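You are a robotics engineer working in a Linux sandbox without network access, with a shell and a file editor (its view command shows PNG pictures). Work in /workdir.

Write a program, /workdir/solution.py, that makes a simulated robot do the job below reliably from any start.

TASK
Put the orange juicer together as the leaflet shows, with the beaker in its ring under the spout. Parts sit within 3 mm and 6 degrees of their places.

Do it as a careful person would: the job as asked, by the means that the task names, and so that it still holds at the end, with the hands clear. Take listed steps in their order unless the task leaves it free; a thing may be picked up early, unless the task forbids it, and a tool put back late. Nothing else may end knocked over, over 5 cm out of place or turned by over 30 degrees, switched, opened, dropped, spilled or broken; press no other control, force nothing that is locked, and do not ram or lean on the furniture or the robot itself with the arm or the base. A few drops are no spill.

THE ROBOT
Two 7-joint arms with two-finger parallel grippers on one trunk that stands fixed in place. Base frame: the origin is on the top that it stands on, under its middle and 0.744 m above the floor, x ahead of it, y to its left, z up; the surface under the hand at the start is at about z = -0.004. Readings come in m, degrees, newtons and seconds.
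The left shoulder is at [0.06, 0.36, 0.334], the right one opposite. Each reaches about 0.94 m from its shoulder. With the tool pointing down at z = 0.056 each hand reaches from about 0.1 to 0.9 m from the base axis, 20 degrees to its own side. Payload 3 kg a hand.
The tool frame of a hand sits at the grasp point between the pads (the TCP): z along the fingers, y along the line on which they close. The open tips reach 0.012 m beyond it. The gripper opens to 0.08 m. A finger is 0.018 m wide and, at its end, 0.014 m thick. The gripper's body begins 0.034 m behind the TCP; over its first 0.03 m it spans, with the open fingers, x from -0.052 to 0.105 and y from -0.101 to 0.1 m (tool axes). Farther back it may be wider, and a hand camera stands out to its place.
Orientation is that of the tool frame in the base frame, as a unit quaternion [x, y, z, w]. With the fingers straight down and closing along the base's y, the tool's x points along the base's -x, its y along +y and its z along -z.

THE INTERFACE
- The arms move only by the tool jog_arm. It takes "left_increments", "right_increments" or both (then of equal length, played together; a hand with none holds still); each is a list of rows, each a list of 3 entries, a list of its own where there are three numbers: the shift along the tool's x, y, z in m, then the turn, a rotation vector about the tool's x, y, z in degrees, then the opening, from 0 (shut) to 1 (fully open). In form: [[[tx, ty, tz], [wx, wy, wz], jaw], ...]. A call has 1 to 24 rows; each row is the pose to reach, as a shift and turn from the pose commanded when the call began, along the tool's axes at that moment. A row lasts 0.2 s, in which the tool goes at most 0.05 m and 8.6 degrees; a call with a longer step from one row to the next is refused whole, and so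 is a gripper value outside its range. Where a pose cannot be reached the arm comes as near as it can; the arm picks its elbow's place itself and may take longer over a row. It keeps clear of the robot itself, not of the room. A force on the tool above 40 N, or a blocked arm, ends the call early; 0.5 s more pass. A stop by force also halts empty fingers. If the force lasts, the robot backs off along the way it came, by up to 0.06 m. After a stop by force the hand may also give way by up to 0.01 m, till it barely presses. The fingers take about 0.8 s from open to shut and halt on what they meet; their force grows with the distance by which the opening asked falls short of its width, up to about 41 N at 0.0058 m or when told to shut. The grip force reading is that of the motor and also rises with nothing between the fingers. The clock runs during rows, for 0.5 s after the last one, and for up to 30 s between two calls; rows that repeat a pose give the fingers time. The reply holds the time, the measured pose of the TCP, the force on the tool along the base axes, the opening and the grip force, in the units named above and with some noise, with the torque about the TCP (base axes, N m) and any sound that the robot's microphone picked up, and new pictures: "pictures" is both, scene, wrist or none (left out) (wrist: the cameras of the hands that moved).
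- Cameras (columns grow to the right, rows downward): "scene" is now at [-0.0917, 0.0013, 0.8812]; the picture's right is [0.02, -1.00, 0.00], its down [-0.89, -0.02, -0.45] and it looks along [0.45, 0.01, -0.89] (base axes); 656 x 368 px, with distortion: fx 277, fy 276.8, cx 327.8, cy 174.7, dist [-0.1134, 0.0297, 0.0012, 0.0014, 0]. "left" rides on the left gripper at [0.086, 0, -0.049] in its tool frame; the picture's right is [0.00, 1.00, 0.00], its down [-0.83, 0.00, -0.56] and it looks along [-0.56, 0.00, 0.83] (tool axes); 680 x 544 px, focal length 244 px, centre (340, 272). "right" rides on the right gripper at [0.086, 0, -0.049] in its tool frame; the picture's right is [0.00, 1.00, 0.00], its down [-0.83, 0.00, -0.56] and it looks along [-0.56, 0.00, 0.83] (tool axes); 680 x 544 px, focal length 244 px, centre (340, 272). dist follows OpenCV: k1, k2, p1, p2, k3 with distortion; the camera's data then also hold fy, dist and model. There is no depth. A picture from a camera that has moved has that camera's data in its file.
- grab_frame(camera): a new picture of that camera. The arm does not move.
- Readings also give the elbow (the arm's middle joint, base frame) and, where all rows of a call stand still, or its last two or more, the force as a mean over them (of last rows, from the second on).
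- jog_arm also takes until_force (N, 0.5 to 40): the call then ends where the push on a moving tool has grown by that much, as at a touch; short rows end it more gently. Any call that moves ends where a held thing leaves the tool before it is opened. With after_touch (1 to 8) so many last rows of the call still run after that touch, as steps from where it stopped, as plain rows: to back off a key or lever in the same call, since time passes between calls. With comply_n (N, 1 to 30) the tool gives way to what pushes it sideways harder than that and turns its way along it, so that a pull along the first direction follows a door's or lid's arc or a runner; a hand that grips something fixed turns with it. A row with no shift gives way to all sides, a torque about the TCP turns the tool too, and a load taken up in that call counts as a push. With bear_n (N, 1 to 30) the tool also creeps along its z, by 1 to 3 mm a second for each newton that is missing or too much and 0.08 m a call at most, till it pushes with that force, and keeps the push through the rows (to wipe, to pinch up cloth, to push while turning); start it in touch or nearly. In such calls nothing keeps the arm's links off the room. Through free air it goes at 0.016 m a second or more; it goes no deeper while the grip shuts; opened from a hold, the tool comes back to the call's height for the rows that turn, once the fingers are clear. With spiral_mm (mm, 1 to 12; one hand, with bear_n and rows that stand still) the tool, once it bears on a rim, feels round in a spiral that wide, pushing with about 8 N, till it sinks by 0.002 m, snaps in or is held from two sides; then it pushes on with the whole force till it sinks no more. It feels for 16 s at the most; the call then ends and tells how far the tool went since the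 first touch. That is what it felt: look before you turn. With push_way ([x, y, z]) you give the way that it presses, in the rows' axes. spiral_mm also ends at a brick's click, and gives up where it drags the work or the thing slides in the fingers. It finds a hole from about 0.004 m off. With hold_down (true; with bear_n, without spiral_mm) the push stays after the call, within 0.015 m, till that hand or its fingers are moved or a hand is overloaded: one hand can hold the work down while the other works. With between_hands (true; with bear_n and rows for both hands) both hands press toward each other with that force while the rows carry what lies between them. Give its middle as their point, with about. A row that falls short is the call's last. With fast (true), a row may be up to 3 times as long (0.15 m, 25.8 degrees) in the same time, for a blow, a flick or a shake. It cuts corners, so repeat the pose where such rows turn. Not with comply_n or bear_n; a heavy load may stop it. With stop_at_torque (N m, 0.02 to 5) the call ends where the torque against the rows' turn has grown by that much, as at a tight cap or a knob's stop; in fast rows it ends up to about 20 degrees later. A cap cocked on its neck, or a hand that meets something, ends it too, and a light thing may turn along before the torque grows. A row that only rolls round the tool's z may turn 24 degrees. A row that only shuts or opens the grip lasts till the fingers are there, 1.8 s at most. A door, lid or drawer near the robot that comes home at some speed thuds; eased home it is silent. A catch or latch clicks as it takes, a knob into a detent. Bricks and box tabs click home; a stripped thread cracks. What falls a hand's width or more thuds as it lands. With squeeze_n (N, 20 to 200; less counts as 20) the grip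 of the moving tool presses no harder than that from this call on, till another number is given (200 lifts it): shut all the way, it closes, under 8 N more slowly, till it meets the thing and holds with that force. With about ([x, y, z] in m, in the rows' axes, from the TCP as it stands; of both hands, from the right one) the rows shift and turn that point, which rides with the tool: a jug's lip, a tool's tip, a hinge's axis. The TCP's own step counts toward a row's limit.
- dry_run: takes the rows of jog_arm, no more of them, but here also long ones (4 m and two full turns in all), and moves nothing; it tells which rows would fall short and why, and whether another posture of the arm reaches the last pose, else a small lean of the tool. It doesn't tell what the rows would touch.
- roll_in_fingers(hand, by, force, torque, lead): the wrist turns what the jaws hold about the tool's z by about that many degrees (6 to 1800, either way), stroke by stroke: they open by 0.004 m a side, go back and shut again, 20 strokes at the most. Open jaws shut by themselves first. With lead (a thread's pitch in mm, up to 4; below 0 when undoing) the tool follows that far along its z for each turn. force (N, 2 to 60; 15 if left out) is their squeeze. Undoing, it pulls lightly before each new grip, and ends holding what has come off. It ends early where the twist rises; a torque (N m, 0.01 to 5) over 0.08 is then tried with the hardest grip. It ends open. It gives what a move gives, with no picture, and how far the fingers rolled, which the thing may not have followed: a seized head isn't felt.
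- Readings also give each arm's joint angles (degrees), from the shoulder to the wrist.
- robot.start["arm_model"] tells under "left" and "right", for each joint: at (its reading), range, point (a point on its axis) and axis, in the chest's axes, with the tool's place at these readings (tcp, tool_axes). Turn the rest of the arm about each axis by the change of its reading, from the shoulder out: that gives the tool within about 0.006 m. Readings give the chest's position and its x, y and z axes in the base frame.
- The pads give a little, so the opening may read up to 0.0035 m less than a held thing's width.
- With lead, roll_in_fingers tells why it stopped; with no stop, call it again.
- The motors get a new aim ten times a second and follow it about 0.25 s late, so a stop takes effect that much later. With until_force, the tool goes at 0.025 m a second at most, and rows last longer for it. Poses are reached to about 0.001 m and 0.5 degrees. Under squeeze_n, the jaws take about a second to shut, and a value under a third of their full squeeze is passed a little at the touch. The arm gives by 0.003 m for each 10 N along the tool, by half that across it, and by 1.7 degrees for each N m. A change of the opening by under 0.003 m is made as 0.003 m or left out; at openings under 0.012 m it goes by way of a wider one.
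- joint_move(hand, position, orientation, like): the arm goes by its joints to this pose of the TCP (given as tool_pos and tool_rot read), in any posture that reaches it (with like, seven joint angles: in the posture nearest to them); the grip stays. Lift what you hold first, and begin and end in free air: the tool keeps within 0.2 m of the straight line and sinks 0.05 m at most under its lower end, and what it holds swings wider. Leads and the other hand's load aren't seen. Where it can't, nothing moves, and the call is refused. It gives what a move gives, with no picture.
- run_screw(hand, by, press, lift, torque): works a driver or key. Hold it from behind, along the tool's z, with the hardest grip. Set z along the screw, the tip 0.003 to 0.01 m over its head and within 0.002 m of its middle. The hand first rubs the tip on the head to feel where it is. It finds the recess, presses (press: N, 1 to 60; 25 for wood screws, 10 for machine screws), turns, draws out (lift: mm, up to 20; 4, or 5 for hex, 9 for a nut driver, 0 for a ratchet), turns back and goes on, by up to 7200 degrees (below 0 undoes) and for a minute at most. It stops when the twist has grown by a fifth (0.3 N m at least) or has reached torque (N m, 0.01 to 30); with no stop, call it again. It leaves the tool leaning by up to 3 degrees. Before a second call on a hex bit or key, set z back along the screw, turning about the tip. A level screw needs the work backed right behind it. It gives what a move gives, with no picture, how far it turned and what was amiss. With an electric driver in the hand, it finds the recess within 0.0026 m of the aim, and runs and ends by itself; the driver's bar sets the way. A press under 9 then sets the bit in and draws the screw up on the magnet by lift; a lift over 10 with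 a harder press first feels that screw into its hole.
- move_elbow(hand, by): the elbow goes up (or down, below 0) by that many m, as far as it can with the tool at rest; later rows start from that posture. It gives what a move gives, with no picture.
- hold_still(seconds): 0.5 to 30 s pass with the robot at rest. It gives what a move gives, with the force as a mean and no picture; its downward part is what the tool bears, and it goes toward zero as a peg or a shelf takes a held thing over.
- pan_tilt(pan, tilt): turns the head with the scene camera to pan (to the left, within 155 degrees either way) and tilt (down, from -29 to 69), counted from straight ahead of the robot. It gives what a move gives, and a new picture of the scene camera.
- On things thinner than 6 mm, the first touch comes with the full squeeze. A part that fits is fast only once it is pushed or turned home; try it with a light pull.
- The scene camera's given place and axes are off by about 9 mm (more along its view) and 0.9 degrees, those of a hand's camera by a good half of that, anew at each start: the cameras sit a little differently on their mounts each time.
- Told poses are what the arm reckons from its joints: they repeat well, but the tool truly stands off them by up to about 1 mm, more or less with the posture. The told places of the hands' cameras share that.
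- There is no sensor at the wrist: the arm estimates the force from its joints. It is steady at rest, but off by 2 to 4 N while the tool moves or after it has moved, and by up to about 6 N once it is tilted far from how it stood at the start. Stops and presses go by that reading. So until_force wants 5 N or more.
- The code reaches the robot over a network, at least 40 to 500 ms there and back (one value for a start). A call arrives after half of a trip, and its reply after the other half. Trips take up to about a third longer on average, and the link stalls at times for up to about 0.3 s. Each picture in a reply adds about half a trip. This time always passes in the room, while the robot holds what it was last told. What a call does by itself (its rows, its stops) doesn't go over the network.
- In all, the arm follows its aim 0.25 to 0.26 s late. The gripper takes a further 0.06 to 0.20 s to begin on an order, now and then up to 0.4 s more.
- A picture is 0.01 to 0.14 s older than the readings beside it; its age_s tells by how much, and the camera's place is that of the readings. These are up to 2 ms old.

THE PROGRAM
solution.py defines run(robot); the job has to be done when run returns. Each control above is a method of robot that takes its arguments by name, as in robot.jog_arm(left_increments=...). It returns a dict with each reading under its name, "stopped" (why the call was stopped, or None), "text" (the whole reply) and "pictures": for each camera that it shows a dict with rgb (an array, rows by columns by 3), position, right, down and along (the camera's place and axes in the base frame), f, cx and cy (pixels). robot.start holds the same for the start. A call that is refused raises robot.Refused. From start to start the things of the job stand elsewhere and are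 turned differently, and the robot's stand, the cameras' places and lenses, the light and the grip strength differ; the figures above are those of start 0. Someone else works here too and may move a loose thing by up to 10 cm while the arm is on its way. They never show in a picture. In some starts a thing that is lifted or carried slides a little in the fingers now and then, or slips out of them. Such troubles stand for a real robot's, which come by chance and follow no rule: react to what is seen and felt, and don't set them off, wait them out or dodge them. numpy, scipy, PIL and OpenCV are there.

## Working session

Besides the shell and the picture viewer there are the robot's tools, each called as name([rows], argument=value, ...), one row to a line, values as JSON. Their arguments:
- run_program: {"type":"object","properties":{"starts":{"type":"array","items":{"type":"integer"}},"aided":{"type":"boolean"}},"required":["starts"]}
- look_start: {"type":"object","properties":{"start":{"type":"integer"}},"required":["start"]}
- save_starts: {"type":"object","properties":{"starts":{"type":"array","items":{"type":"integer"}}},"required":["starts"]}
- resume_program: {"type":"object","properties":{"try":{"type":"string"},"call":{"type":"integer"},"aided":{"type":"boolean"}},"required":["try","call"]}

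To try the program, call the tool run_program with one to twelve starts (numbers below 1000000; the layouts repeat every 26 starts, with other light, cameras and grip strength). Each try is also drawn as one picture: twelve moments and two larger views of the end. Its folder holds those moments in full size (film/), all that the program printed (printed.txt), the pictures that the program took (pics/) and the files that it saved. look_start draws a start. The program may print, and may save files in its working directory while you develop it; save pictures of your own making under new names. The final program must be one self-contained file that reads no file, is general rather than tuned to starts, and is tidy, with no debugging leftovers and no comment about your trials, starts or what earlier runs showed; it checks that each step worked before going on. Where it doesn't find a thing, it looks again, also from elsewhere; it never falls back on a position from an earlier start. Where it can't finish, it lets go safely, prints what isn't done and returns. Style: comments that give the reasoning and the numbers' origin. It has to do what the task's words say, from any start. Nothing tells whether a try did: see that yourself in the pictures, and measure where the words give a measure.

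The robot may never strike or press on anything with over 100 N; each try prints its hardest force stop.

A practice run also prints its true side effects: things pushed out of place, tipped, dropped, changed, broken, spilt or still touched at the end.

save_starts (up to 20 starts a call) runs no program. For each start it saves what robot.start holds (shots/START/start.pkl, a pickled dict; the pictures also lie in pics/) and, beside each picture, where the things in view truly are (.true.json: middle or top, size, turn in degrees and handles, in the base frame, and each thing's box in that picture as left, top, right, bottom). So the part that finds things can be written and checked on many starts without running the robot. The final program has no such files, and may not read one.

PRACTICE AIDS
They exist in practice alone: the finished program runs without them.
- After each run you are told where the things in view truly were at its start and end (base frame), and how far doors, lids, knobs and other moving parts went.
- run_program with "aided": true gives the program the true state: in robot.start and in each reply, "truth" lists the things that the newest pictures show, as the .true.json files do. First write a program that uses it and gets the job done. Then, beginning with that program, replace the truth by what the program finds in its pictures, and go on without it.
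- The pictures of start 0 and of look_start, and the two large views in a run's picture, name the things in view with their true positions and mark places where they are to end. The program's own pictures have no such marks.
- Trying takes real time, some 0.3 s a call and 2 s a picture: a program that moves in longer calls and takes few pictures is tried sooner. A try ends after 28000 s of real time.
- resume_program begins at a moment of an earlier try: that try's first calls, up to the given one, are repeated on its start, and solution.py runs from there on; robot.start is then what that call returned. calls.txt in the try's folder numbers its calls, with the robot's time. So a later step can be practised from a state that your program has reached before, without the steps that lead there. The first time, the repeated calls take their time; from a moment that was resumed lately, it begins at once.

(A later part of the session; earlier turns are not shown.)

View /tmp/m.png

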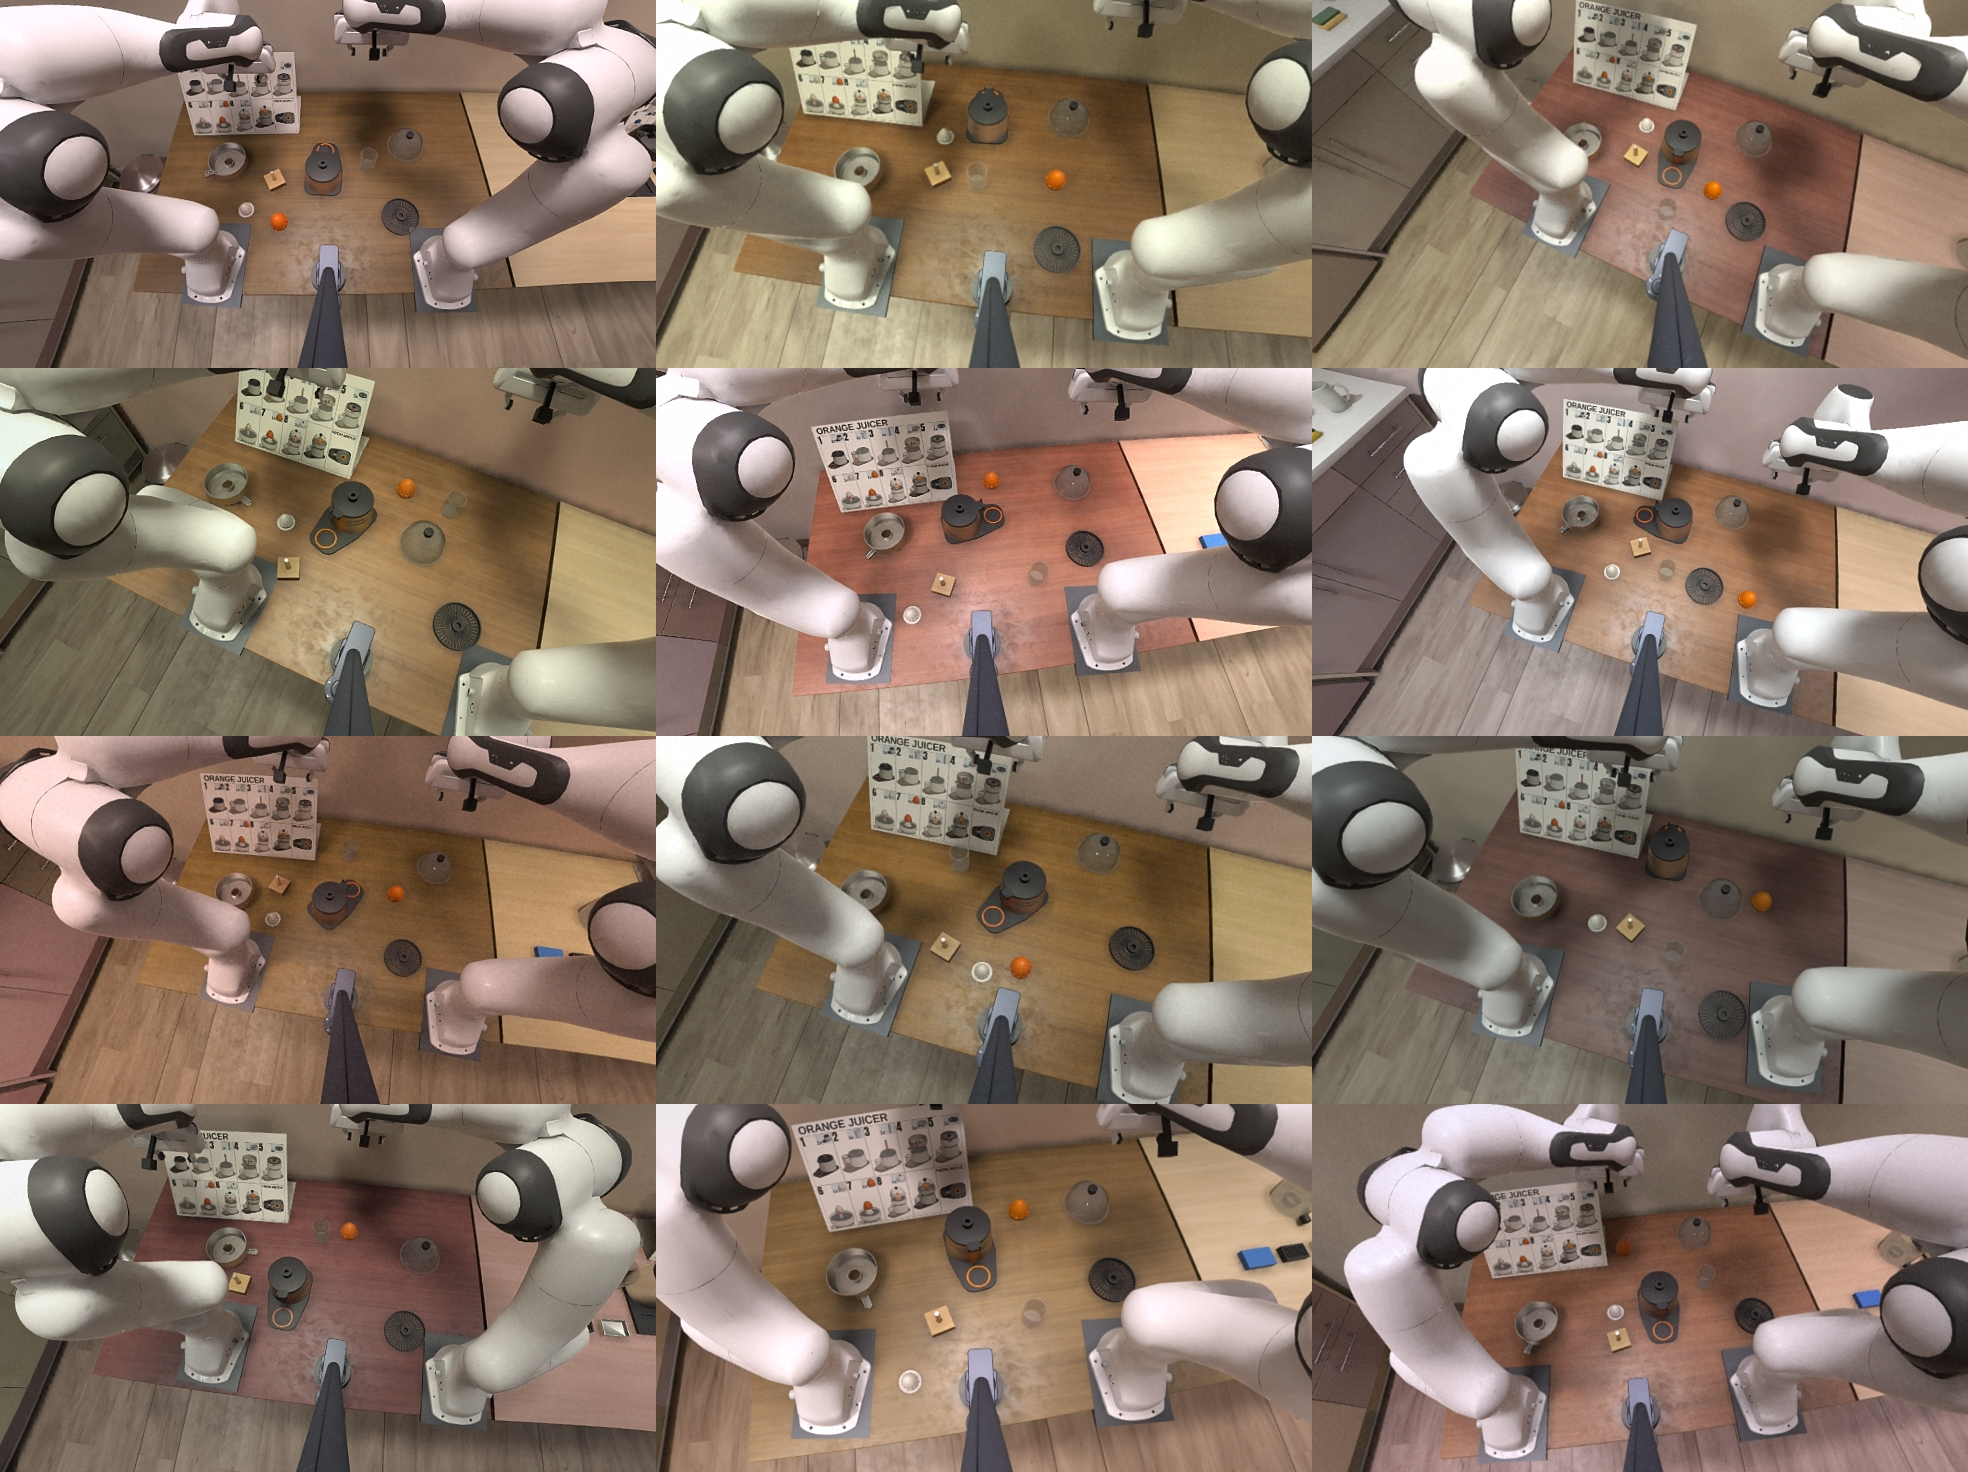

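```bash
cd /workdir; python3 -c "
import pickle,json
names=['juicer base','juice beaker','drive spindle','juicer bowl','pulp strainer','lemon cone','orange cone','dust cover','leaflet','spindle holder']
T={}
for i in range(26):
    d={}
    for c in ['scene','left','right']:
        for t in json.load(open(f'shots/{i}/pics/000_{c}.true.json'))['things']: d[t['name']]=t
    T[i]=d
alln=set(n for d in T.values() for n in d)
print(alln)
for n in names:
    print(n)
    for i in range(26):
        t=T[i].get(n)
        if t: print('  ',i,t['centre'],t['size'],t['yaw'],t['tilt'],t['foot_top_z'], [k for k in t if k not in ('name','centre','size','yaw','tilt','foot_top_z','box')])
        else: print('  ',i,None)
"
python3 -c "
import pickle
for i in range(26):
    s=pickle.load(open(f'/workdir/shots/{i}/start.pkl','rb'))
    p=s['pictures']['scene']
    print(i,s['left_tool_pos'],s['left_tool_rot'],s['right_tool_pos'],s['right_tool_rot'],s['head pan, tilt'],p['f'],p['position'],s['pictures']['left']['f'],s['pictures']['right']['f'])
"
```

```text
{'lemon cone', 'juice beaker', 'leaflet', 'pulp strainer', 'juicer bowl', 'dust cover', 'spindle holder', 'orange cone', 'drive spindle', 'juicer base'}
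juicer base
   0 [0.372, 0.024, 0.054] [0.132, 0.212, 0.116] 88.0 0 [-0.004, 0.112] []
   1 [0.534, 0.061, 0.051] [0.132, 0.212, 0.116] 92.0 0 [-0.007, 0.109] []
   2 [0.328, 0.091, 0.049] [0.132, 0.212, 0.116] -84.0 0 [-0.009, 0.107] []
   3 [0.346, 0.163, 0.056] [0.132, 0.212, 0.116] -109.0 0 [-0.002, 0.114] []
   4 [0.399, 0.016, 0.056] [0.132, 0.212, 0.116] 13.0 0 [-0.002, 0.114] []
   5 [0.426, 0.055, 0.052] [0.132, 0.212, 0.116] 175.0 0 [-0.006, 0.11] []
   6 [0.33, 0.075, 0.056] [0.132, 0.212, 0.116] 55.0 0 [-0.002, 0.114] []
   7 [0.339, 0.055, 0.049] [0.132, 0.212, 0.116] -124.0 0 [-0.009, 0.107] []
   8 [0.544, 0.014, 0.05] [0.132, 0.212, 0.116] 89.0 0 [-0.008, 0.108] []
   9 [0.203, 0.174, 0.05] [0.132, 0.212, 0.116] -91.0 0 [-0.008, 0.108] []
   10 [0.353, 0.009, 0.058] [0.132, 0.212, 0.116] -78.0 0 [0.0, 0.116] []
   11 [0.303, -0.089, 0.051] [0.132, 0.212, 0.116] -89.0 0 [-0.007, 0.109] []
   12 [0.378, -0.018, 0.057] [0.132, 0.212, 0.116] 169.0 0 [-0.001, 0.115] []
   13 [0.509, -0.035, 0.052] [0.132, 0.212, 0.116] -101.0 0 [-0.006, 0.11] []
   14 [0.383, 0.221, 0.05] [0.132, 0.212, 0.116] 175.0 0 [-0.008, 0.108] []
   15 [0.338, 0.073, 0.049] [0.132, 0.212, 0.116] 93.0 0 [-0.009, 0.107] []
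   16 [0.3, 0.039, 0.052] [0.132, 0.212, 0.116] 94.0 0 [-0.006, 0.11] []
   17 [0.39, -0.01, 0.053] [0.132, 0.212, 0.116] -92.0 0 [-0.005, 0.111] []
   18 [0.267, 0.121, 0.053] [0.132, 0.212, 0.116] 82.0 0 [-0.005, 0.111] []
   19 [0.368, 0.148, 0.057] [0.132, 0.212, 0.116] 81.0 0 [-0.001, 0.115] []
   20 [0.307, 0.092, 0.051] [0.132, 0.212, 0.116] 88.0 0 [-0.007, 0.109] []
   21 [0.227, 0.063, 0.058] [0.132, 0.212, 0.116] 84.0 0 [0.0, 0.116] []
   22 [0.309, 0.003, 0.057] [0.132, 0.212, 0.116] -92.0 0 [-0.001, 0.115] []
   23 [0.482, -0.134, 0.053] [0.132, 0.212, 0.116] -3.0 0 [-0.005, 0.111] []
   24 [0.339, -0.016, 0.053] [0.132, 0.212, 0.116] -92.0 0 [-0.005, 0.111] []
   25 [0.21, 0.095, 0.05] [0.132, 0.212, 0.116] 91.0 0 [-0.008, 0.108] []
juice beaker
   0 [0.39, -0.131, 0.034] [0.058, 0.057, 0.075] 159.0 0 [-0.004, 0.071] []
   1 [0.295, 0.071, 0.03] [0.058, 0.057, 0.075] -64.0 0 [-0.007, 0.068] []
   2 [0.138, 0.058, 0.028] [0.058, 0.057, 0.075] 127.0 0 [-0.009, 0.066] []
   3 [0.52, -0.123, 0.036] [0.058, 0.057, 0.075] -132.0 0 [-0.002, 0.073] []
   4 [0.19, -0.175, 0.036] [0.058, 0.057, 0.075] 64.0 0 [-0.002, 0.073] []
   5 [0.231, -0.002, 0.032] [0.058, 0.057, 0.075] 100.0 0 [-0.006, 0.069] []
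   6 [0.535, 0.071, 0.035] [0.058, 0.057, 0.075] 76.0 0 [-0.002, 0.073] []
   7 [0.424, 0.234, 0.029] [0.058, 0.057, 0.075] 167.0 0 [-0.009, 0.066] []
   8 [0.188, -0.04, 0.03] [0.058, 0.057, 0.075] -32.0 0 [-0.008, 0.067] []
   9 [0.438, 0.105, 0.03] [0.058, 0.057, 0.075] -18.0 0 [-0.008, 0.067] []
   10 [0.167, -0.134, 0.037] [0.058, 0.057, 0.075] 173.0 0 [0.0, 0.075] []
   11 [0.398, -0.251, 0.03] [0.058, 0.057, 0.075] 24.0 0 [-0.007, 0.068] []
   12 [0.546, -0.1, 0.037] [0.058, 0.057, 0.075] 5.0 0 [-0.001, 0.074] []
   13 [0.296, -0.017, 0.032] [0.058, 0.057, 0.075] -109.0 0 [-0.006, 0.069] []
   14 [0.299, -0.02, 0.03] [0.058, 0.057, 0.075] 120.0 0 [-0.008, 0.067] []
   15 [0.101, -0.073, 0.028] [0.058, 0.057, 0.075] 50.0 0 [-0.009, 0.066] []
   16 [0.437, -0.127, 0.031] [0.058, 0.057, 0.075] -109.0 0 [-0.006, 0.069] []
   17 [0.163, 0.045, 0.033] [0.058, 0.057, 0.075] -131.0 0 [-0.005, 0.07] []
   18 [0.443, -0.043, 0.033] [0.058, 0.057, 0.075] -143.0 0 [-0.005, 0.07] []
   19 [0.343, 0.006, 0.037] [0.058, 0.057, 0.075] -167.0 0 [-0.001, 0.074] []
   20 [0.392, 0.287, 0.03] [0.058, 0.057, 0.075] 111.0 0 [-0.007, 0.068] []
   21 [0.244, -0.123, 0.037] [0.058, 0.057, 0.075] -15.0 0 [0.0, 0.075] []
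   22 [0.083, 0.073, 0.036] [0.058, 0.057, 0.075] -4.0 0 [-0.001, 0.074] []
   23 [0.353, -0.252, 0.032] [0.058, 0.057, 0.075] -100.0 0 [-0.005, 0.07] []
   24 [0.463, -0.17, 0.032] [0.058, 0.057, 0.075] 78.0 0 [-0.005, 0.07] []
   25 [0.339, -0.146, 0.029] [0.058, 0.057, 0.075] 57.0 0 [-0.008, 0.067] []
drive spindle
   0 [0.316, 0.195, 0.036] [0.012, 0.014, 0.07] -61.0 0 [0.001, 0.071] []
   1 [0.304, 0.188, 0.033] [0.012, 0.014, 0.07] -56.0 0 [-0.002, 0.068] []
   2 [0.282, 0.223, 0.031] [0.012, 0.014, 0.07] -101.0 0 [-0.004, 0.066] []
   3 [0.156, 0.244, 0.038] [0.012, 0.014, 0.07] -67.0 0 [0.003, 0.073] []
   4 [0.176, 0.112, 0.038] [0.012, 0.014, 0.07] -109.0 0 [0.003, 0.073] []
   5 [0.301, 0.106, 0.034] [0.012, 0.014, 0.07] -60.0 0 [-0.001, 0.069] []
   6 [0.348, 0.298, 0.038] [0.012, 0.014, 0.07] -105.0 0 [0.003, 0.073] []
   7 [0.16, 0.192, 0.031] [0.012, 0.014, 0.07] -106.0 0 [-0.004, 0.066] []
   8 [0.254, 0.089, 0.032] [0.012, 0.014, 0.07] -122.0 0 [-0.003, 0.067] []
   9 [0.222, 0.337, 0.032] [0.012, 0.014, 0.07] -95.0 0 [-0.003, 0.067] []
   10 [0.167, 0.097, 0.04] [0.012, 0.014, 0.07] -70.0 0 [0.005, 0.075] []
   11 [0.215, 0.048, 0.033] [0.012, 0.014, 0.07] -76.0 0 [-0.002, 0.068] []
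   12 [0.169, 0.016, 0.039] [0.012, 0.014, 0.07] -75.0 0 [0.004, 0.074] []
   13 [0.246, 0.141, 0.034] [0.012, 0.014, 0.07] -125.0 0 [-0.001, 0.069] []
   14 [0.256, 0.176, 0.032] [0.012, 0.014, 0.07] -99.0 0 [-0.003, 0.067] []
   15 [0.152, 0.106, 0.031] [0.012, 0.014, 0.07] -89.0 0 [-0.004, 0.066] []
   16 [0.253, 0.166, 0.034] [0.012, 0.014, 0.07] -78.0 0 [-0.001, 0.069] []
   17 [0.2, 0.17, 0.035] [0.012, 0.014, 0.07] -86.0 0 [0.0, 0.07] []
   18 [0.249, 0.277, 0.035] [0.012, 0.014, 0.07] -105.0 0 [0.0, 0.07] []
   19 [0.35, 0.27, 0.039] [0.012, 0.014, 0.07] -97.0 0 [0.004, 0.074] []
   20 [0.263, 0.218, 0.033] [0.012, 0.014, 0.07] -94.0 0 [-0.002, 0.068] []
   21 [0.263, 0.241, 0.04] [0.012, 0.014, 0.07] -91.0 0 [0.005, 0.075] []
   22 [0.215, 0.16, 0.039] [0.012, 0.014, 0.07] -113.0 0 [0.004, 0.074] []
   23 [0.283, 0.147, 0.035] [0.012, 0.014, 0.07] -91.0 0 [0.0, 0.07] []
   24 [0.239, 0.133, 0.035] [0.012, 0.014, 0.07] -86.0 0 [0.0, 0.07] []
   25 [0.343, 0.258, 0.032] [0.012, 0.014, 0.07] -101.0 0 [-0.003, 0.067] []
juicer bowl
   0 [0.376, 0.386, 0.019] [0.137, 0.168, 0.045] -148.0 0 [-0.004, 0.041] []
   1 [0.278, 0.435, 0.015] [0.137, 0.168, 0.045] -137.0 0 [-0.007, 0.038] []
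   2 [0.265, 0.419, 0.013] [0.137, 0.168, 0.045] 119.0 0 [-0.009, 0.036] []
   3 [0.326, 0.527, 0.021] [0.137, 0.168, 0.045] -18.0 0 [-0.002, 0.043] []
   4 [0.344, 0.317, 0.021] [0.137, 0.168, 0.045] -129.0 0 [-0.002, 0.043] []
   5 [0.361, 0.36, 0.017] [0.137, 0.168, 0.045] -124.0 0 [-0.006, 0.039] []
   6 [0.27, 0.454, 0.02] [0.137, 0.168, 0.045] -107.0 0 [-0.002, 0.043] []
   7 [0.234, 0.473, 0.014] [0.137, 0.168, 0.045] -115.0 0 [-0.009, 0.036] []
   8 [0.309, 0.391, 0.015] [0.137, 0.168, 0.045] 118.0 0 [-0.008, 0.037] []
   9 [0.341, 0.395, 0.015] [0.137, 0.168, 0.045] 3.0 0 [-0.008, 0.037] []
   10 [0.288, 0.318, 0.022] [0.137, 0.168, 0.045] -63.0 0 [0.0, 0.045] []
   11 [0.276, 0.308, 0.015] [0.137, 0.168, 0.045] -109.0 0 [-0.007, 0.038] []
   12 [0.37, 0.251, 0.022] [0.137, 0.168, 0.045] -65.0 0 [-0.001, 0.044] []
   13 [0.265, 0.323, 0.017] [0.137, 0.168, 0.045] -111.0 0 [-0.006, 0.039] []
   14 [0.319, 0.493, 0.015] [0.137, 0.168, 0.045] -12.0 0 [-0.008, 0.037] []
   15 [0.331, 0.406, 0.013] [0.137, 0.168, 0.045] 39.0 0 [-0.009, 0.036] []
   16 [0.277, 0.353, 0.016] [0.137, 0.168, 0.045] -168.0 0 [-0.006, 0.039] []
   17 [0.412, 0.293, 0.018] [0.137, 0.168, 0.045] -2.0 0 [-0.005, 0.04] []
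   18 [0.38, 0.521, 0.018] [0.137, 0.168, 0.045] 116.0 0 [-0.005, 0.04] []
   19 [0.303, 0.443, 0.022] [0.137, 0.168, 0.045] 73.0 0 [-0.001, 0.044] []
   20 [0.356, 0.439, 0.015] [0.137, 0.168, 0.045] 75.0 0 [-0.007, 0.038] []
   21 [0.272, 0.395, 0.022] [0.137, 0.168, 0.045] -164.0 0 [0.0, 0.045] []
   22 [0.24, 0.41, 0.021] [0.137, 0.168, 0.045] 9.0 0 [-0.001, 0.044] []
   23 [0.287, -0.087, 0.017] [0.137, 0.168, 0.045] 58.0 0 [-0.005, 0.04] []
   24 [0.368, 0.366, 0.017] [0.137, 0.168, 0.045] -164.0 0 [-0.005, 0.04] []
   25 [0.309, 0.438, 0.014] [0.137, 0.168, 0.045] -63.0 0 [-0.008, 0.037] []
pulp strainer
   0 [0.195, -0.236, 0.004] [0.126, 0.126, 0.016] -36.0 0 [-0.004, 0.012] []
   1 [0.119, -0.165, 0.001] [0.126, 0.126, 0.016] -168.0 0 [-0.007, 0.009] []
   2 [0.208, -0.184, -0.001] [0.126, 0.126, 0.016] -90.0 0 [-0.009, 0.007] []
   3 [0.184, -0.228, 0.006] [0.126, 0.126, 0.016] -109.0 0 [-0.002, 0.014] []
   4 [0.284, -0.349, 0.006] [0.126, 0.126, 0.016] -90.0 0 [-0.002, 0.014] []
   5 [0.223, -0.135, 0.002] [0.126, 0.126, 0.016] 167.0 0 [-0.006, 0.01] []
   6 [0.173, -0.178, 0.006] [0.126, 0.126, 0.016] -42.0 0 [-0.002, 0.014] []
   7 [0.297, -0.3, -0.001] [0.126, 0.126, 0.016] 36.0 0 [-0.009, 0.007] []
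   8 [0.057, -0.191, 0.0] [0.126, 0.126, 0.016] 175.0 0 [-0.008, 0.008] []
   9 [0.152, -0.2, 0.0] [0.126, 0.126, 0.016] 4.0 0 [-0.008, 0.008] []
   10 [0.264, -0.362, 0.008] [0.126, 0.126, 0.016] 113.0 0 [0.0, 0.016] []
   11 [0.259, -0.395, 0.001] [0.126, 0.126, 0.016] -171.0 0 [-0.007, 0.009] []
   12 [0.253, -0.449, 0.007] [0.126, 0.126, 0.016] -3.0 0 [-0.001, 0.015] []
   13 [0.229, -0.305, 0.002] [0.126, 0.126, 0.016] -162.0 0 [-0.006, 0.01] []
   14 [0.247, -0.301, 0.0] [0.126, 0.126, 0.016] -84.0 0 [-0.008, 0.008] []
   15 [0.142, -0.224, -0.001] [0.126, 0.126, 0.016] 96.0 0 [-0.009, 0.007] []
   16 [0.165, -0.16, 0.002] [0.126, 0.126, 0.016] 8.0 0 [-0.006, 0.01] []
   17 [0.19, -0.19, 0.003] [0.126, 0.126, 0.016] -43.0 0 [-0.005, 0.011] []
   18 [0.189, -0.141, 0.003] [0.126, 0.126, 0.016] 11.0 0 [-0.005, 0.011] []
   19 [0.053, -0.148, 0.007] [0.126, 0.126, 0.016] -88.0 0 [-0.001, 0.015] []
   20 [0.148, -0.187, 0.001] [0.126, 0.126, 0.016] -42.0 0 [-0.007, 0.009] []
   21 [0.092, -0.186, 0.008] [0.126, 0.126, 0.016] 129.0 0 [0.0, 0.016] []
   22 [0.26, -0.313, 0.007] [0.126, 0.126, 0.016] 5.0 0 [-0.001, 0.015] []
   23 [0.269, -0.393, 0.003] [0.126, 0.126, 0.016] 131.0 0 [-0.005, 0.011] []
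   24 [0.235, -0.205, 0.003] [0.126, 0.126, 0.016] -175.0 0 [-0.005, 0.011] []
   25 [0.304, -0.297, 0.0] [0.126, 0.126, 0.016] 18.0 0 [-0.008, 0.008] []
lemon cone
   0 [0.207, 0.285, 0.018] [0.054, 0.054, 0.043] 84.0 0 [-0.004, 0.039] []
   1 [0.441, 0.188, 0.014] [0.054, 0.054, 0.043] -11.0 0 [-0.007, 0.036] []
   2 [0.412, 0.237, 0.012] [0.054, 0.054, 0.043] -6.0 0 [-0.009, 0.034] []
   3 [0.289, 0.318, 0.02] [0.054, 0.054, 0.043] -82.0 0 [-0.002, 0.041] []
   4 [0.089, 0.208, 0.02] [0.054, 0.054, 0.043] -39.0 0 [-0.002, 0.041] []
   5 [0.192, 0.177, 0.016] [0.054, 0.054, 0.043] 30.0 0 [-0.006, 0.037] []
   6 [0.217, 0.287, 0.019] [0.054, 0.054, 0.043] 66.0 0 [-0.002, 0.041] []
   7 [0.124, 0.081, 0.013] [0.054, 0.054, 0.043] 82.0 0 [-0.009, 0.034] []
   8 [0.258, 0.189, 0.014] [0.054, 0.054, 0.043] -178.0 0 [-0.008, 0.035] []
   9 None
   10 [0.023, 0.169, 0.021] [0.054, 0.054, 0.043] 24.0 0 [0.0, 0.043] []
   11 [0.316, 0.055, 0.014] [0.054, 0.054, 0.043] -23.0 0 [-0.007, 0.036] []
   12 [0.132, 0.204, 0.021] [0.054, 0.054, 0.043] 174.0 0 [-0.001, 0.042] []
   13 [0.386, 0.139, 0.016] [0.054, 0.054, 0.043] -20.0 0 [-0.006, 0.037] []
   14 [0.154, 0.221, 0.014] [0.054, 0.054, 0.043] -17.0 0 [-0.008, 0.035] []
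   15 [0.421, 0.211, 0.012] [0.054, 0.054, 0.043] 144.0 0 [-0.009, 0.034] []
   16 [0.36, 0.204, 0.015] [0.054, 0.054, 0.043] 3.0 0 [-0.006, 0.037] []
   17 [0.18, 0.254, 0.017] [0.054, 0.054, 0.043] -15.0 0 [-0.005, 0.038] []
   18 [0.464, 0.168, 0.017] [0.054, 0.054, 0.043] -174.0 0 [-0.005, 0.038] []
   19 [0.185, 0.031, 0.021] [0.054, 0.054, 0.043] 69.0 0 [-0.001, 0.042] []
   20 [0.172, 0.234, 0.014] [0.054, 0.054, 0.043] 17.0 0 [-0.007, 0.036] []
   21 [0.346, 0.207, 0.021] [0.054, 0.054, 0.043] 109.0 0 [0.0, 0.043] []
   22 [0.371, 0.18, 0.02] [0.054, 0.054, 0.043] -54.0 0 [-0.001, 0.042] []
   23 [0.072, 0.175, 0.016] [0.054, 0.054, 0.043] -46.0 0 [-0.005, 0.038] []
   24 [0.137, 0.251, 0.016] [0.054, 0.054, 0.043] -13.0 0 [-0.005, 0.038] []
   25 [0.152, 0.254, 0.013] [0.054, 0.054, 0.043] -53.0 0 [-0.008, 0.035] []
orange cone
   0 [0.167, 0.168, 0.023] [0.058, 0.058, 0.054] -88.0 0 [-0.004, 0.05] []
   1 [0.321, -0.158, 0.02] [0.058, 0.058, 0.054] -26.0 0 [-0.007, 0.047] []
   2 [0.265, -0.056, 0.018] [0.058, 0.058, 0.054] -44.0 0 [-0.009, 0.045] []
   3 [0.538, 0.024, 0.025] [0.058, 0.058, 0.054] 29.0 0 [-0.002, 0.052] []
   4 [0.561, -0.053, 0.025] [0.058, 0.058, 0.054] -12.0 0 [-0.002, 0.052] []
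   5 [0.211, -0.283, 0.021] [0.058, 0.058, 0.054] 53.0 0 [-0.006, 0.048] []
   6 [0.405, -0.127, 0.025] [0.058, 0.058, 0.054] 106.0 0 [-0.002, 0.052] []
   7 [0.162, -0.015, 0.018] [0.058, 0.058, 0.054] 73.0 0 [-0.009, 0.045] []
   8 [0.404, -0.288, 0.019] [0.058, 0.058, 0.054] -5.0 0 [-0.008, 0.046] []
   9 [0.473, 0.013, 0.019] [0.058, 0.058, 0.054] 50.0 0 [-0.008, 0.046] []
   10 [0.489, -0.129, 0.027] [0.058, 0.058, 0.054] -3.0 0 [0.0, 0.054] []
   11 [0.566, 0.013, 0.02] [0.058, 0.058, 0.054] -60.0 0 [-0.007, 0.047] []
   12 [0.397, -0.205, 0.026] [0.058, 0.058, 0.054] 161.0 0 [-0.001, 0.053] []
   13 [0.118, -0.058, 0.021] [0.058, 0.058, 0.054] -60.0 0 [-0.006, 0.048] []
   14 [0.443, -0.097, 0.019] [0.058, 0.058, 0.054] -179.0 0 [-0.008, 0.046] []
   15 [0.213, -0.097, 0.018] [0.058, 0.058, 0.054] -129.0 0 [-0.009, 0.045] []
   16 [0.334, -0.124, 0.021] [0.058, 0.058, 0.054] 59.0 0 [-0.006, 0.048] []
   17 [0.417, 0.141, 0.022] [0.058, 0.058, 0.054] 145.0 0 [-0.005, 0.049] []
   18 [0.529, 0.081, 0.022] [0.058, 0.058, 0.054] -96.0 0 [-0.005, 0.049] []
   19 [0.201, 0.282, 0.026] [0.058, 0.058, 0.054] -128.0 0 [-0.001, 0.053] []
   20 [0.251, -0.045, 0.02] [0.058, 0.058, 0.054] -82.0 0 [-0.007, 0.047] []
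   21 [0.468, 0.027, 0.027] [0.058, 0.058, 0.054] -48.0 0 [0.0, 0.054] []
   22 [0.19, -0.171, 0.026] [0.058, 0.058, 0.054] -49.0 0 [-0.001, 0.053] []
   23 [0.369, 0.063, 0.022] [0.058, 0.058, 0.054] 4.0 0 [-0.005, 0.049] []
   24 [0.404, 0.122, 0.022] [0.058, 0.058, 0.054] -177.0 0 [-0.005, 0.049] []
   25 [0.461, -0.088, 0.019] [0.058, 0.058, 0.054] -149.0 0 [-0.008, 0.046] []
dust cover
   0 [0.472, -0.28, 0.04] [0.138, 0.138, 0.088] -16.0 0 [-0.004, 0.084] []
   1 [0.546, -0.199, 0.037] [0.138, 0.138, 0.088] -172.0 0 [-0.007, 0.081] []
   2 [0.502, -0.131, 0.035] [0.138, 0.138, 0.088] -120.0 0 [-0.009, 0.079] []
   3 [0.376, -0.074, 0.042] [0.138, 0.138, 0.088] -176.0 0 [-0.002, 0.086] []
   4 [0.541, -0.348, 0.042] [0.138, 0.138, 0.088] -92.0 0 [-0.002, 0.086] []
   5 [0.531, -0.192, 0.038] [0.138, 0.138, 0.088] -12.0 0 [-0.006, 0.082] []
   6 [0.549, -0.264, 0.042] [0.138, 0.138, 0.088] 123.0 0 [-0.002, 0.086] []
   7 [0.575, -0.166, 0.035] [0.138, 0.138, 0.088] -180.0 0 [-0.009, 0.079] []
   8 [0.389, -0.161, 0.036] [0.138, 0.138, 0.088] -89.0 0 [-0.008, 0.08] []
   9 [0.418, -0.236, 0.036] [0.138, 0.138, 0.088] -87.0 0 [-0.008, 0.08] []
   10 [0.505, -0.33, 0.044] [0.138, 0.138, 0.088] -26.0 0 [0.0, 0.088] []
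   11 [0.608, -0.259, 0.037] [0.138, 0.138, 0.088] -128.0 0 [-0.007, 0.081] []
   12 [0.56, -0.396, 0.043] [0.138, 0.138, 0.088] -21.0 0 [-0.001, 0.087] []
   13 [0.593, -0.247, 0.038] [0.138, 0.138, 0.088] 140.0 0 [-0.006, 0.082] []
   14 [0.509, -0.265, 0.036] [0.138, 0.138, 0.088] -119.0 0 [-0.008, 0.08] []
   15 [0.456, -0.224, 0.035] [0.138, 0.138, 0.088] 23.0 0 [-0.009, 0.079] []
   16 [0.417, -0.405, 0.038] [0.138, 0.138, 0.088] 28.0 0 [-0.006, 0.082] []
   17 [0.49, -0.204, 0.039] [0.138, 0.138, 0.088] 83.0 0 [-0.005, 0.083] []
   18 [0.498, -0.252, 0.039] [0.138, 0.138, 0.088] 62.0 0 [-0.005, 0.083] []
   19 [0.364, -0.205, 0.043] [0.138, 0.138, 0.088] -139.0 0 [-0.001, 0.087] []
   20 [0.416, -0.271, 0.037] [0.138, 0.138, 0.088] -70.0 0 [-0.007, 0.081] []
   21 [0.409, -0.276, 0.044] [0.138, 0.138, 0.088] 23.0 0 [0.0, 0.088] []
   22 [0.573, -0.276, 0.043] [0.138, 0.138, 0.088] -132.0 0 [-0.001, 0.087] []
   23 [0.507, -0.341, 0.039] [0.138, 0.138, 0.088] 6.0 0 [-0.005, 0.083] []
   24 [0.501, -0.327, 0.039] [0.138, 0.138, 0.088] 55.0 0 [-0.005, 0.083] []
   25 [0.491, -0.328, 0.036] [0.138, 0.138, 0.088] -176.0 0 [-0.008, 0.08] []
leaflet
   0 [0.613, 0.338, 0.129] [0.42, 0.193, 0.265] -88.0 0 [-0.004, 0.261] []
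   1 [0.578, 0.475, 0.126] [0.42, 0.193, 0.265] -92.0 0 [-0.007, 0.258] []
   2 [0.598, 0.38, 0.124] [0.42, 0.193, 0.265] -87.0 0 [-0.009, 0.256] []
   3 [0.602, 0.411, 0.131] [0.42, 0.193, 0.265] -90.0 0 [-0.002, 0.264] []
   4 [0.571, 0.286, 0.131] [0.42, 0.193, 0.265] -85.0 0 [-0.002, 0.264] []
   5 [0.623, 0.284, 0.127] [0.42, 0.193, 0.265] -92.0 0 [-0.006, 0.26] []
   6 [0.566, 0.416, 0.13] [0.42, 0.193, 0.265] -85.0 0 [-0.002, 0.263] []
   7 [0.58, 0.35, 0.124] [0.42, 0.193, 0.265] -89.0 0 [-0.009, 0.257] []
   8 [0.616, 0.308, 0.125] [0.42, 0.193, 0.265] -96.0 0 [-0.008, 0.258] []
   9 [0.563, 0.448, 0.125] [0.42, 0.193, 0.265] -87.0 0 [-0.008, 0.258] []
   10 [0.571, 0.223, 0.132] [0.42, 0.193, 0.265] -83.0 0 [0.0, 0.265] []
   11 [0.591, 0.288, 0.125] [0.42, 0.193, 0.265] -88.0 0 [-0.007, 0.258] []
   12 [0.599, 0.172, 0.132] [0.42, 0.193, 0.265] -94.0 0 [-0.001, 0.265] []
   13 [0.564, 0.322, 0.127] [0.42, 0.193, 0.265] -90.0 0 [-0.006, 0.26] []
   14 [0.612, 0.298, 0.125] [0.42, 0.193, 0.265] -93.0 0 [-0.008, 0.258] []
   15 [0.615, 0.305, 0.123] [0.42, 0.193, 0.265] -96.0 0 [-0.009, 0.256] []
   16 [0.551, 0.299, 0.126] [0.42, 0.193, 0.265] -90.0 0 [-0.006, 0.259] []
   17 [0.613, 0.29, 0.128] [0.42, 0.193, 0.265] -92.0 0 [-0.005, 0.26] []
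   18 [0.638, 0.416, 0.128] [0.42, 0.193, 0.265] -91.0 0 [-0.005, 0.261] []
   19 [0.573, 0.454, 0.132] [0.42, 0.193, 0.265] -106.0 0 [-0.001, 0.265] []
   20 [0.59, 0.38, 0.125] [0.42, 0.193, 0.265] -94.0 0 [-0.007, 0.258] []
   21 [0.528, 0.303, 0.133] [0.42, 0.193, 0.265] -98.0 0 [0.0, 0.265] []
   22 [0.58, 0.305, 0.131] [0.42, 0.193, 0.265] -86.0 0 [-0.001, 0.264] []
   23 [0.564, 0.273, 0.127] [0.42, 0.193, 0.265] -103.0 0 [-0.005, 0.26] []
   24 [0.601, 0.206, 0.127] [0.42, 0.193, 0.265] -92.0 0 [-0.005, 0.26] []
   25 [0.627, 0.369, 0.125] [0.42, 0.193, 0.265] -95.0 0 [-0.008, 0.257] []
spindle holder
   0 [0.316, 0.195, 0.008] [0.06, 0.06, 0.024] -61.0 0 [-0.004, 0.02] []
   1 [0.304, 0.188, 0.005] [0.06, 0.06, 0.024] -56.0 0 [-0.007, 0.017] []
   2 None
   3 None
   4 None
   5 [0.301, 0.106, 0.006] [0.06, 0.06, 0.024] -60.0 0 [-0.006, 0.018] []
   6 [0.348, 0.298, 0.01] [0.06, 0.06, 0.024] -105.0 0 [-0.002, 0.022] []
   7 None
   8 [0.254, 0.089, 0.004] [0.06, 0.06, 0.024] -122.0 0 [-0.008, 0.016] []
   9 [0.222, 0.337, 0.004] [0.06, 0.06, 0.024] -95.0 0 [-0.008, 0.016] []
   10 None
   11 None
   12 None
   13 None
   14 None
   15 None
   16 [0.253, 0.166, 0.006] [0.06, 0.06, 0.024] -78.0 0 [-0.006, 0.018] []
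   17 None
   18 [0.249, 0.277, 0.007] [0.06, 0.06, 0.024] -105.0 0 [-0.005, 0.019] []
   19 [0.35, 0.27, 0.011] [0.06, 0.06, 0.024] -97.0 0 [-0.001, 0.023] []
   20 [0.263, 0.218, 0.005] [0.06, 0.06, 0.024] -94.0 0 [-0.007, 0.017] []
   21 [0.263, 0.241, 0.012] [0.06, 0.06, 0.024] -91.0 0 [0.0, 0.024] []
   22 None
   23 [0.283, 0.147, 0.007] [0.06, 0.06, 0.024] -91.0 0 [-0.005, 0.019] []
   24 None
   25 [0.343, 0.258, 0.004] [0.06, 0.06, 0.024] -101.0 0 [-0.008, 0.016] []
0 [0.4912, 0.2554, 0.317] [-0.002, 1.0, -0.001, 0.0] [0.5727, -0.1043, 0.3488] [0.0, 1.0, 0.0, 0.0] [1.0, 63.5] 277.0 [-0.0917  0.0013  0.8812] 244.5 244.5
1 [0.4978, 0.2076, 0.2745] [0.0, 1.0, 0.0, 0.0] [0.5973, -0.2774, 0.3372] [0.001, 1.0, 0.0, 0.0] [6.3, 63.8] 329.8 [-0.0925  0.0074  0.8809] 244.5 244.5
2 [0.5864, 0.3467, 0.3735] [0.0, 1.0, 0.0, 0.0] [0.4908, -0.1661, 0.3396] [0.0, 1.0, 0.0, 0.0] [23.2, 67.1] 284.0 [-0.1021  0.0248  0.8771] 244.5 244.5
3 [0.4324, 0.3133, 0.3764] [0.0, 1.0, 0.0, 0.001] [0.5841, -0.169, 0.3702] [0.0, 1.0, 0.001, 0.0] [22.2, 65.1] 333.1 [-0.0989  0.0249  0.8793] 244.5 244.5
4 [0.5973, 0.1388, 0.3519] [-0.001, 1.0, 0.0, 0.0] [0.522, -0.3311, 0.3623] [0.0, 1.0, 0.0, 0.0] [-2.3, 64.8] 292.2 [-0.0936 -0.0027  0.8797] 244.5 244.5
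5 [0.5905, 0.0887, 0.3374] [0.0, 1.0, 0.0, 0.0] [0.5065, -0.2872, 0.2748] [0.0, 1.0, 0.0, 0.0] [14.0, 64.8] 270.2 [-0.0956  0.016   0.8796] 244.5 244.5
6 [0.5093, 0.2497, 0.376] [0.001, 1.0, 0.0, 0.0] [0.5172, -0.2023, 0.3778] [0.0, 1.0, -0.001, 0.0] [13.0, 65.8] 273.7 [-0.0966  0.0146  0.8785] 244.5 244.5
7 [0.5039, 0.1545, 0.3406] [0.0, 1.0, 0.0, 0.0] [0.5543, -0.3113, 0.2738] [0.0, 1.0, 0.0, 0.0] [15.7, 64.2] 344.3 [-0.0954  0.0181  0.8803] 244.5 244.5
8 [0.506, 0.1226, 0.3344] [0.0, 1.0, 0.0, 0.001] [0.4924, -0.3034, 0.2776] [-0.001, 1.0, 0.0, 0.0] [9.3, 64.5] 319.6 [-0.0941  0.0109  0.88  ] 244.5 244.5
9 [0.4447, 0.5031, 0.312] [0.0, 1.0, 0.0, 0.0] [0.6188, 0.0044, 0.2839] [0.0, 1.0, 0.0, 0.0] [8.5, 66.5] 296.1 [-0.0968  0.0095  0.8777] 244.5 244.5
10 [0.6098, 0.0684, 0.3055] [0.0, 1.0, 0.0, 0.001] [0.4218, -0.3359, 0.3564] [0.0, 1.0, 0.0, 0.0] [-2.5, 66.3] 357.3 [-0.0959 -0.0028  0.8779] 244.5 244.5
11 [0.6111, 0.0348, 0.275] [0.001, 1.0, 0.0, 0.0] [0.4482, -0.3123, 0.3286] [0.0, 1.0, 0.0, 0.0] [-5.0, 59.3] 298.6 [-0.0863 -0.0064  0.8864] 244.5 244.5
12 [0.5902, 0.0021, 0.3489] [-0.002, 1.0, -0.001, 0.0] [0.3989, -0.4843, 0.3867] [-0.001, 1.0, 0.0, 0.0] [-13.3, 62.5] 286.4 [-0.0921 -0.016   0.8824] 244.5 244.5
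13 [0.6079, 0.1019, 0.3484] [0.0, 1.0, 0.0, -0.001] [0.5496, -0.3133, 0.3743] [0.0, 1.0, 0.0, 0.0] [-0.1, 62.8] 319.4 [-9.08e-02 -2.00e-04  8.82e-01] 244.5 244.5
14 [0.5566, 0.3701, 0.3375] [0.0, 1.0, 0.0, 0.0] [0.4962, -0.1587, 0.3236] [-0.001, 1.0, 0.0, 0.0] [10.1, 62.9] 346.4 [-0.092   0.0122  0.8819] 244.5 244.5
15 [0.5087, 0.1932, 0.3727] [0.001, 1.0, 0.002, 0.0] [0.5325, -0.3158, 0.3689] [0.0, 1.0, 0.0, 0.0] [2.7, 64.7] 344.8 [-0.0936  0.0031  0.8797] 244.5 244.5
16 [0.5387, 0.1523, 0.3126] [-0.001, 1.0, -0.001, 0.0] [0.6028, -0.2417, 0.3711] [0.0, 1.0, 0.0, -0.001] [-3.9, 65.1] 323.4 [-0.0943 -0.0045  0.8793] 244.5 244.5
17 [0.4901, 0.267, 0.3746] [0.0, 1.0, 0.0, 0.0] [0.5569, -0.1595, 0.3398] [0.0, 1.0, 0.0, 0.0] [7.0, 65.8] 321.8 [-0.0953  0.008   0.8778] 244.5 244.5
18 [0.499, 0.4496, 0.317] [0.001, 1.0, 0.0, 0.0] [0.6231, -0.0112, 0.3773] [0.0, 1.0, 0.0, 0.0] [9.8, 64.3] 319.2 [-0.0939  0.0113  0.8803] 244.5 244.5
19 [0.4225, 0.543, 0.2933] [-0.001, 1.0, 0.0, 0.0] [0.5859, 0.031, 0.3075] [0.0, 1.0, 0.0, 0.0] [16.4, 69.7] 315.1 [-0.1034  0.0167  0.8743] 244.5 244.5
20 [0.5737, 0.3872, 0.2737] [0.001, 1.0, 0.001, 0.0] [0.4646, -0.1379, 0.3305] [-0.001, 1.0, 0.0, -0.001] [9.0, 68.0] 339.1 [-0.0991  0.0097  0.8761] 244.5 244.5
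21 [0.5217, 0.3223, 0.3518] [0.0, 1.0, 0.0, 0.001] [0.5084, -0.0953, 0.3671] [0.0, 1.0, 0.0, 0.0] [-1.1, 66.6] 286.6 [-0.0963 -0.0012  0.8776] 244.5 244.5
22 [0.6098, 0.1359, 0.2831] [0.001, 1.0, 0.0, 0.001] [0.516, -0.3069, 0.3065] [0.0, 1.0, 0.0, 0.0] [1.4, 63.7] 342.7 [-0.0921  0.0016  0.8809] 244.5 244.5
23 [0.5754, 0.0794, 0.3056] [0.001, 1.0, 0.0, 0.0] [0.4468, -0.2866, 0.3644] [0.0, 1.0, 0.0, 0.0] [-28.0, 67.2] 311.7 [-0.1044 -0.0296  0.877 ] 244.5 244.5
24 [0.608, 0.2507, 0.2895] [0.0, 1.0, 0.0, 0.0] [0.5984, -0.2043, 0.3291] [0.0, 1.0, 0.0, 0.0] [-2.4, 63.2] 349.4 [-0.0913 -0.0029  0.8815] 244.5 244.5
25 [0.6453, 0.2648, 0.3171] [0.0, 1.0, 0.0, 0.0] [0.6037, -0.1788, 0.3276] [0.0, 1.0, 0.0, 0.0] [2.1, 64.3] 309.4 [-0.0929  0.0024  0.8803] 244.5 244.5
```

look_start(start=10)

```text
time: 0.0
left_tool_pos: [0.6098, 0.0684, 0.3055]
left_tool_rot: [0.0, 1.0, 0.0, 0.001]
left_force: [0.0, 0.0, 0.0]
left_wrist_torque: [0.0, 0.0, 0.0]
left_grip_width: 0.08
left_grasp_force: 0.1
left_joint angles: [22.8, 14.0, 5.6, 104.2, -1.6, 61.8, 29.0]
left_elbow: [0.2009, 0.292, 0.621]
right_tool_pos: [0.4218, -0.3359, 0.3564]
right_tool_rot: [0.0, 1.0, 0.0, 0.0]
right_force: [0.0, 0.0, 0.0]
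right_wrist_torque: [0.0, 0.0, 0.0]
right_grip_width: 0.08
right_grasp_force: 0.0
right_joint angles: [1.0, -34.4, 2.5, 147.9, 1.5, 66.5, 2.5]
right_elbow: [-0.051, -0.3581, 0.641]
chest position: [0.0001, 0.0001, 0.334]
chest axes: [[1.0, -0.0001, 0.0], [0.0001, 1.0, 0.0], [0.0, 0.0, 1.0]]
head pan, tilt: [-2.5, 66.3]
pictures: runs/003_start10/pics/000_scene.png, runs/003_start10/pics/000_right.png, runs/003_start10/pics/000_left.png
```

View /workdir/runs/003_start10/pics/000_scene.png

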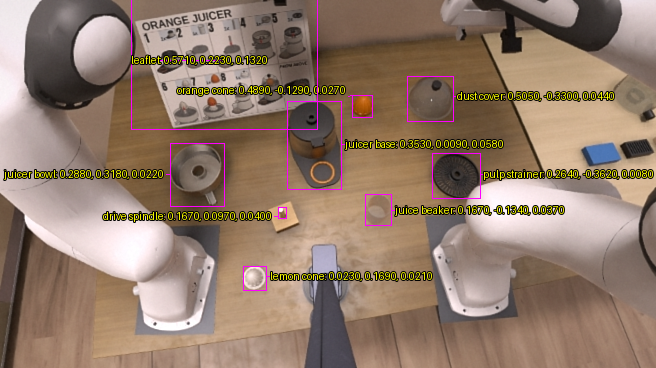

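```bash
cd /workdir; python3 -c "
import cv2,numpy as np
ims=[cv2.imread(f'/workdir/shots/{i}/pics/000_left.png')[::-1,::-1] for i in [2,3,6,9,18,19]]
cv2.imwrite('/tmp/m.png',np.vstack([np.hstack(ims[i*3:i*3+3]) for i in range(2)]))
"
```

```text
(no output)
```

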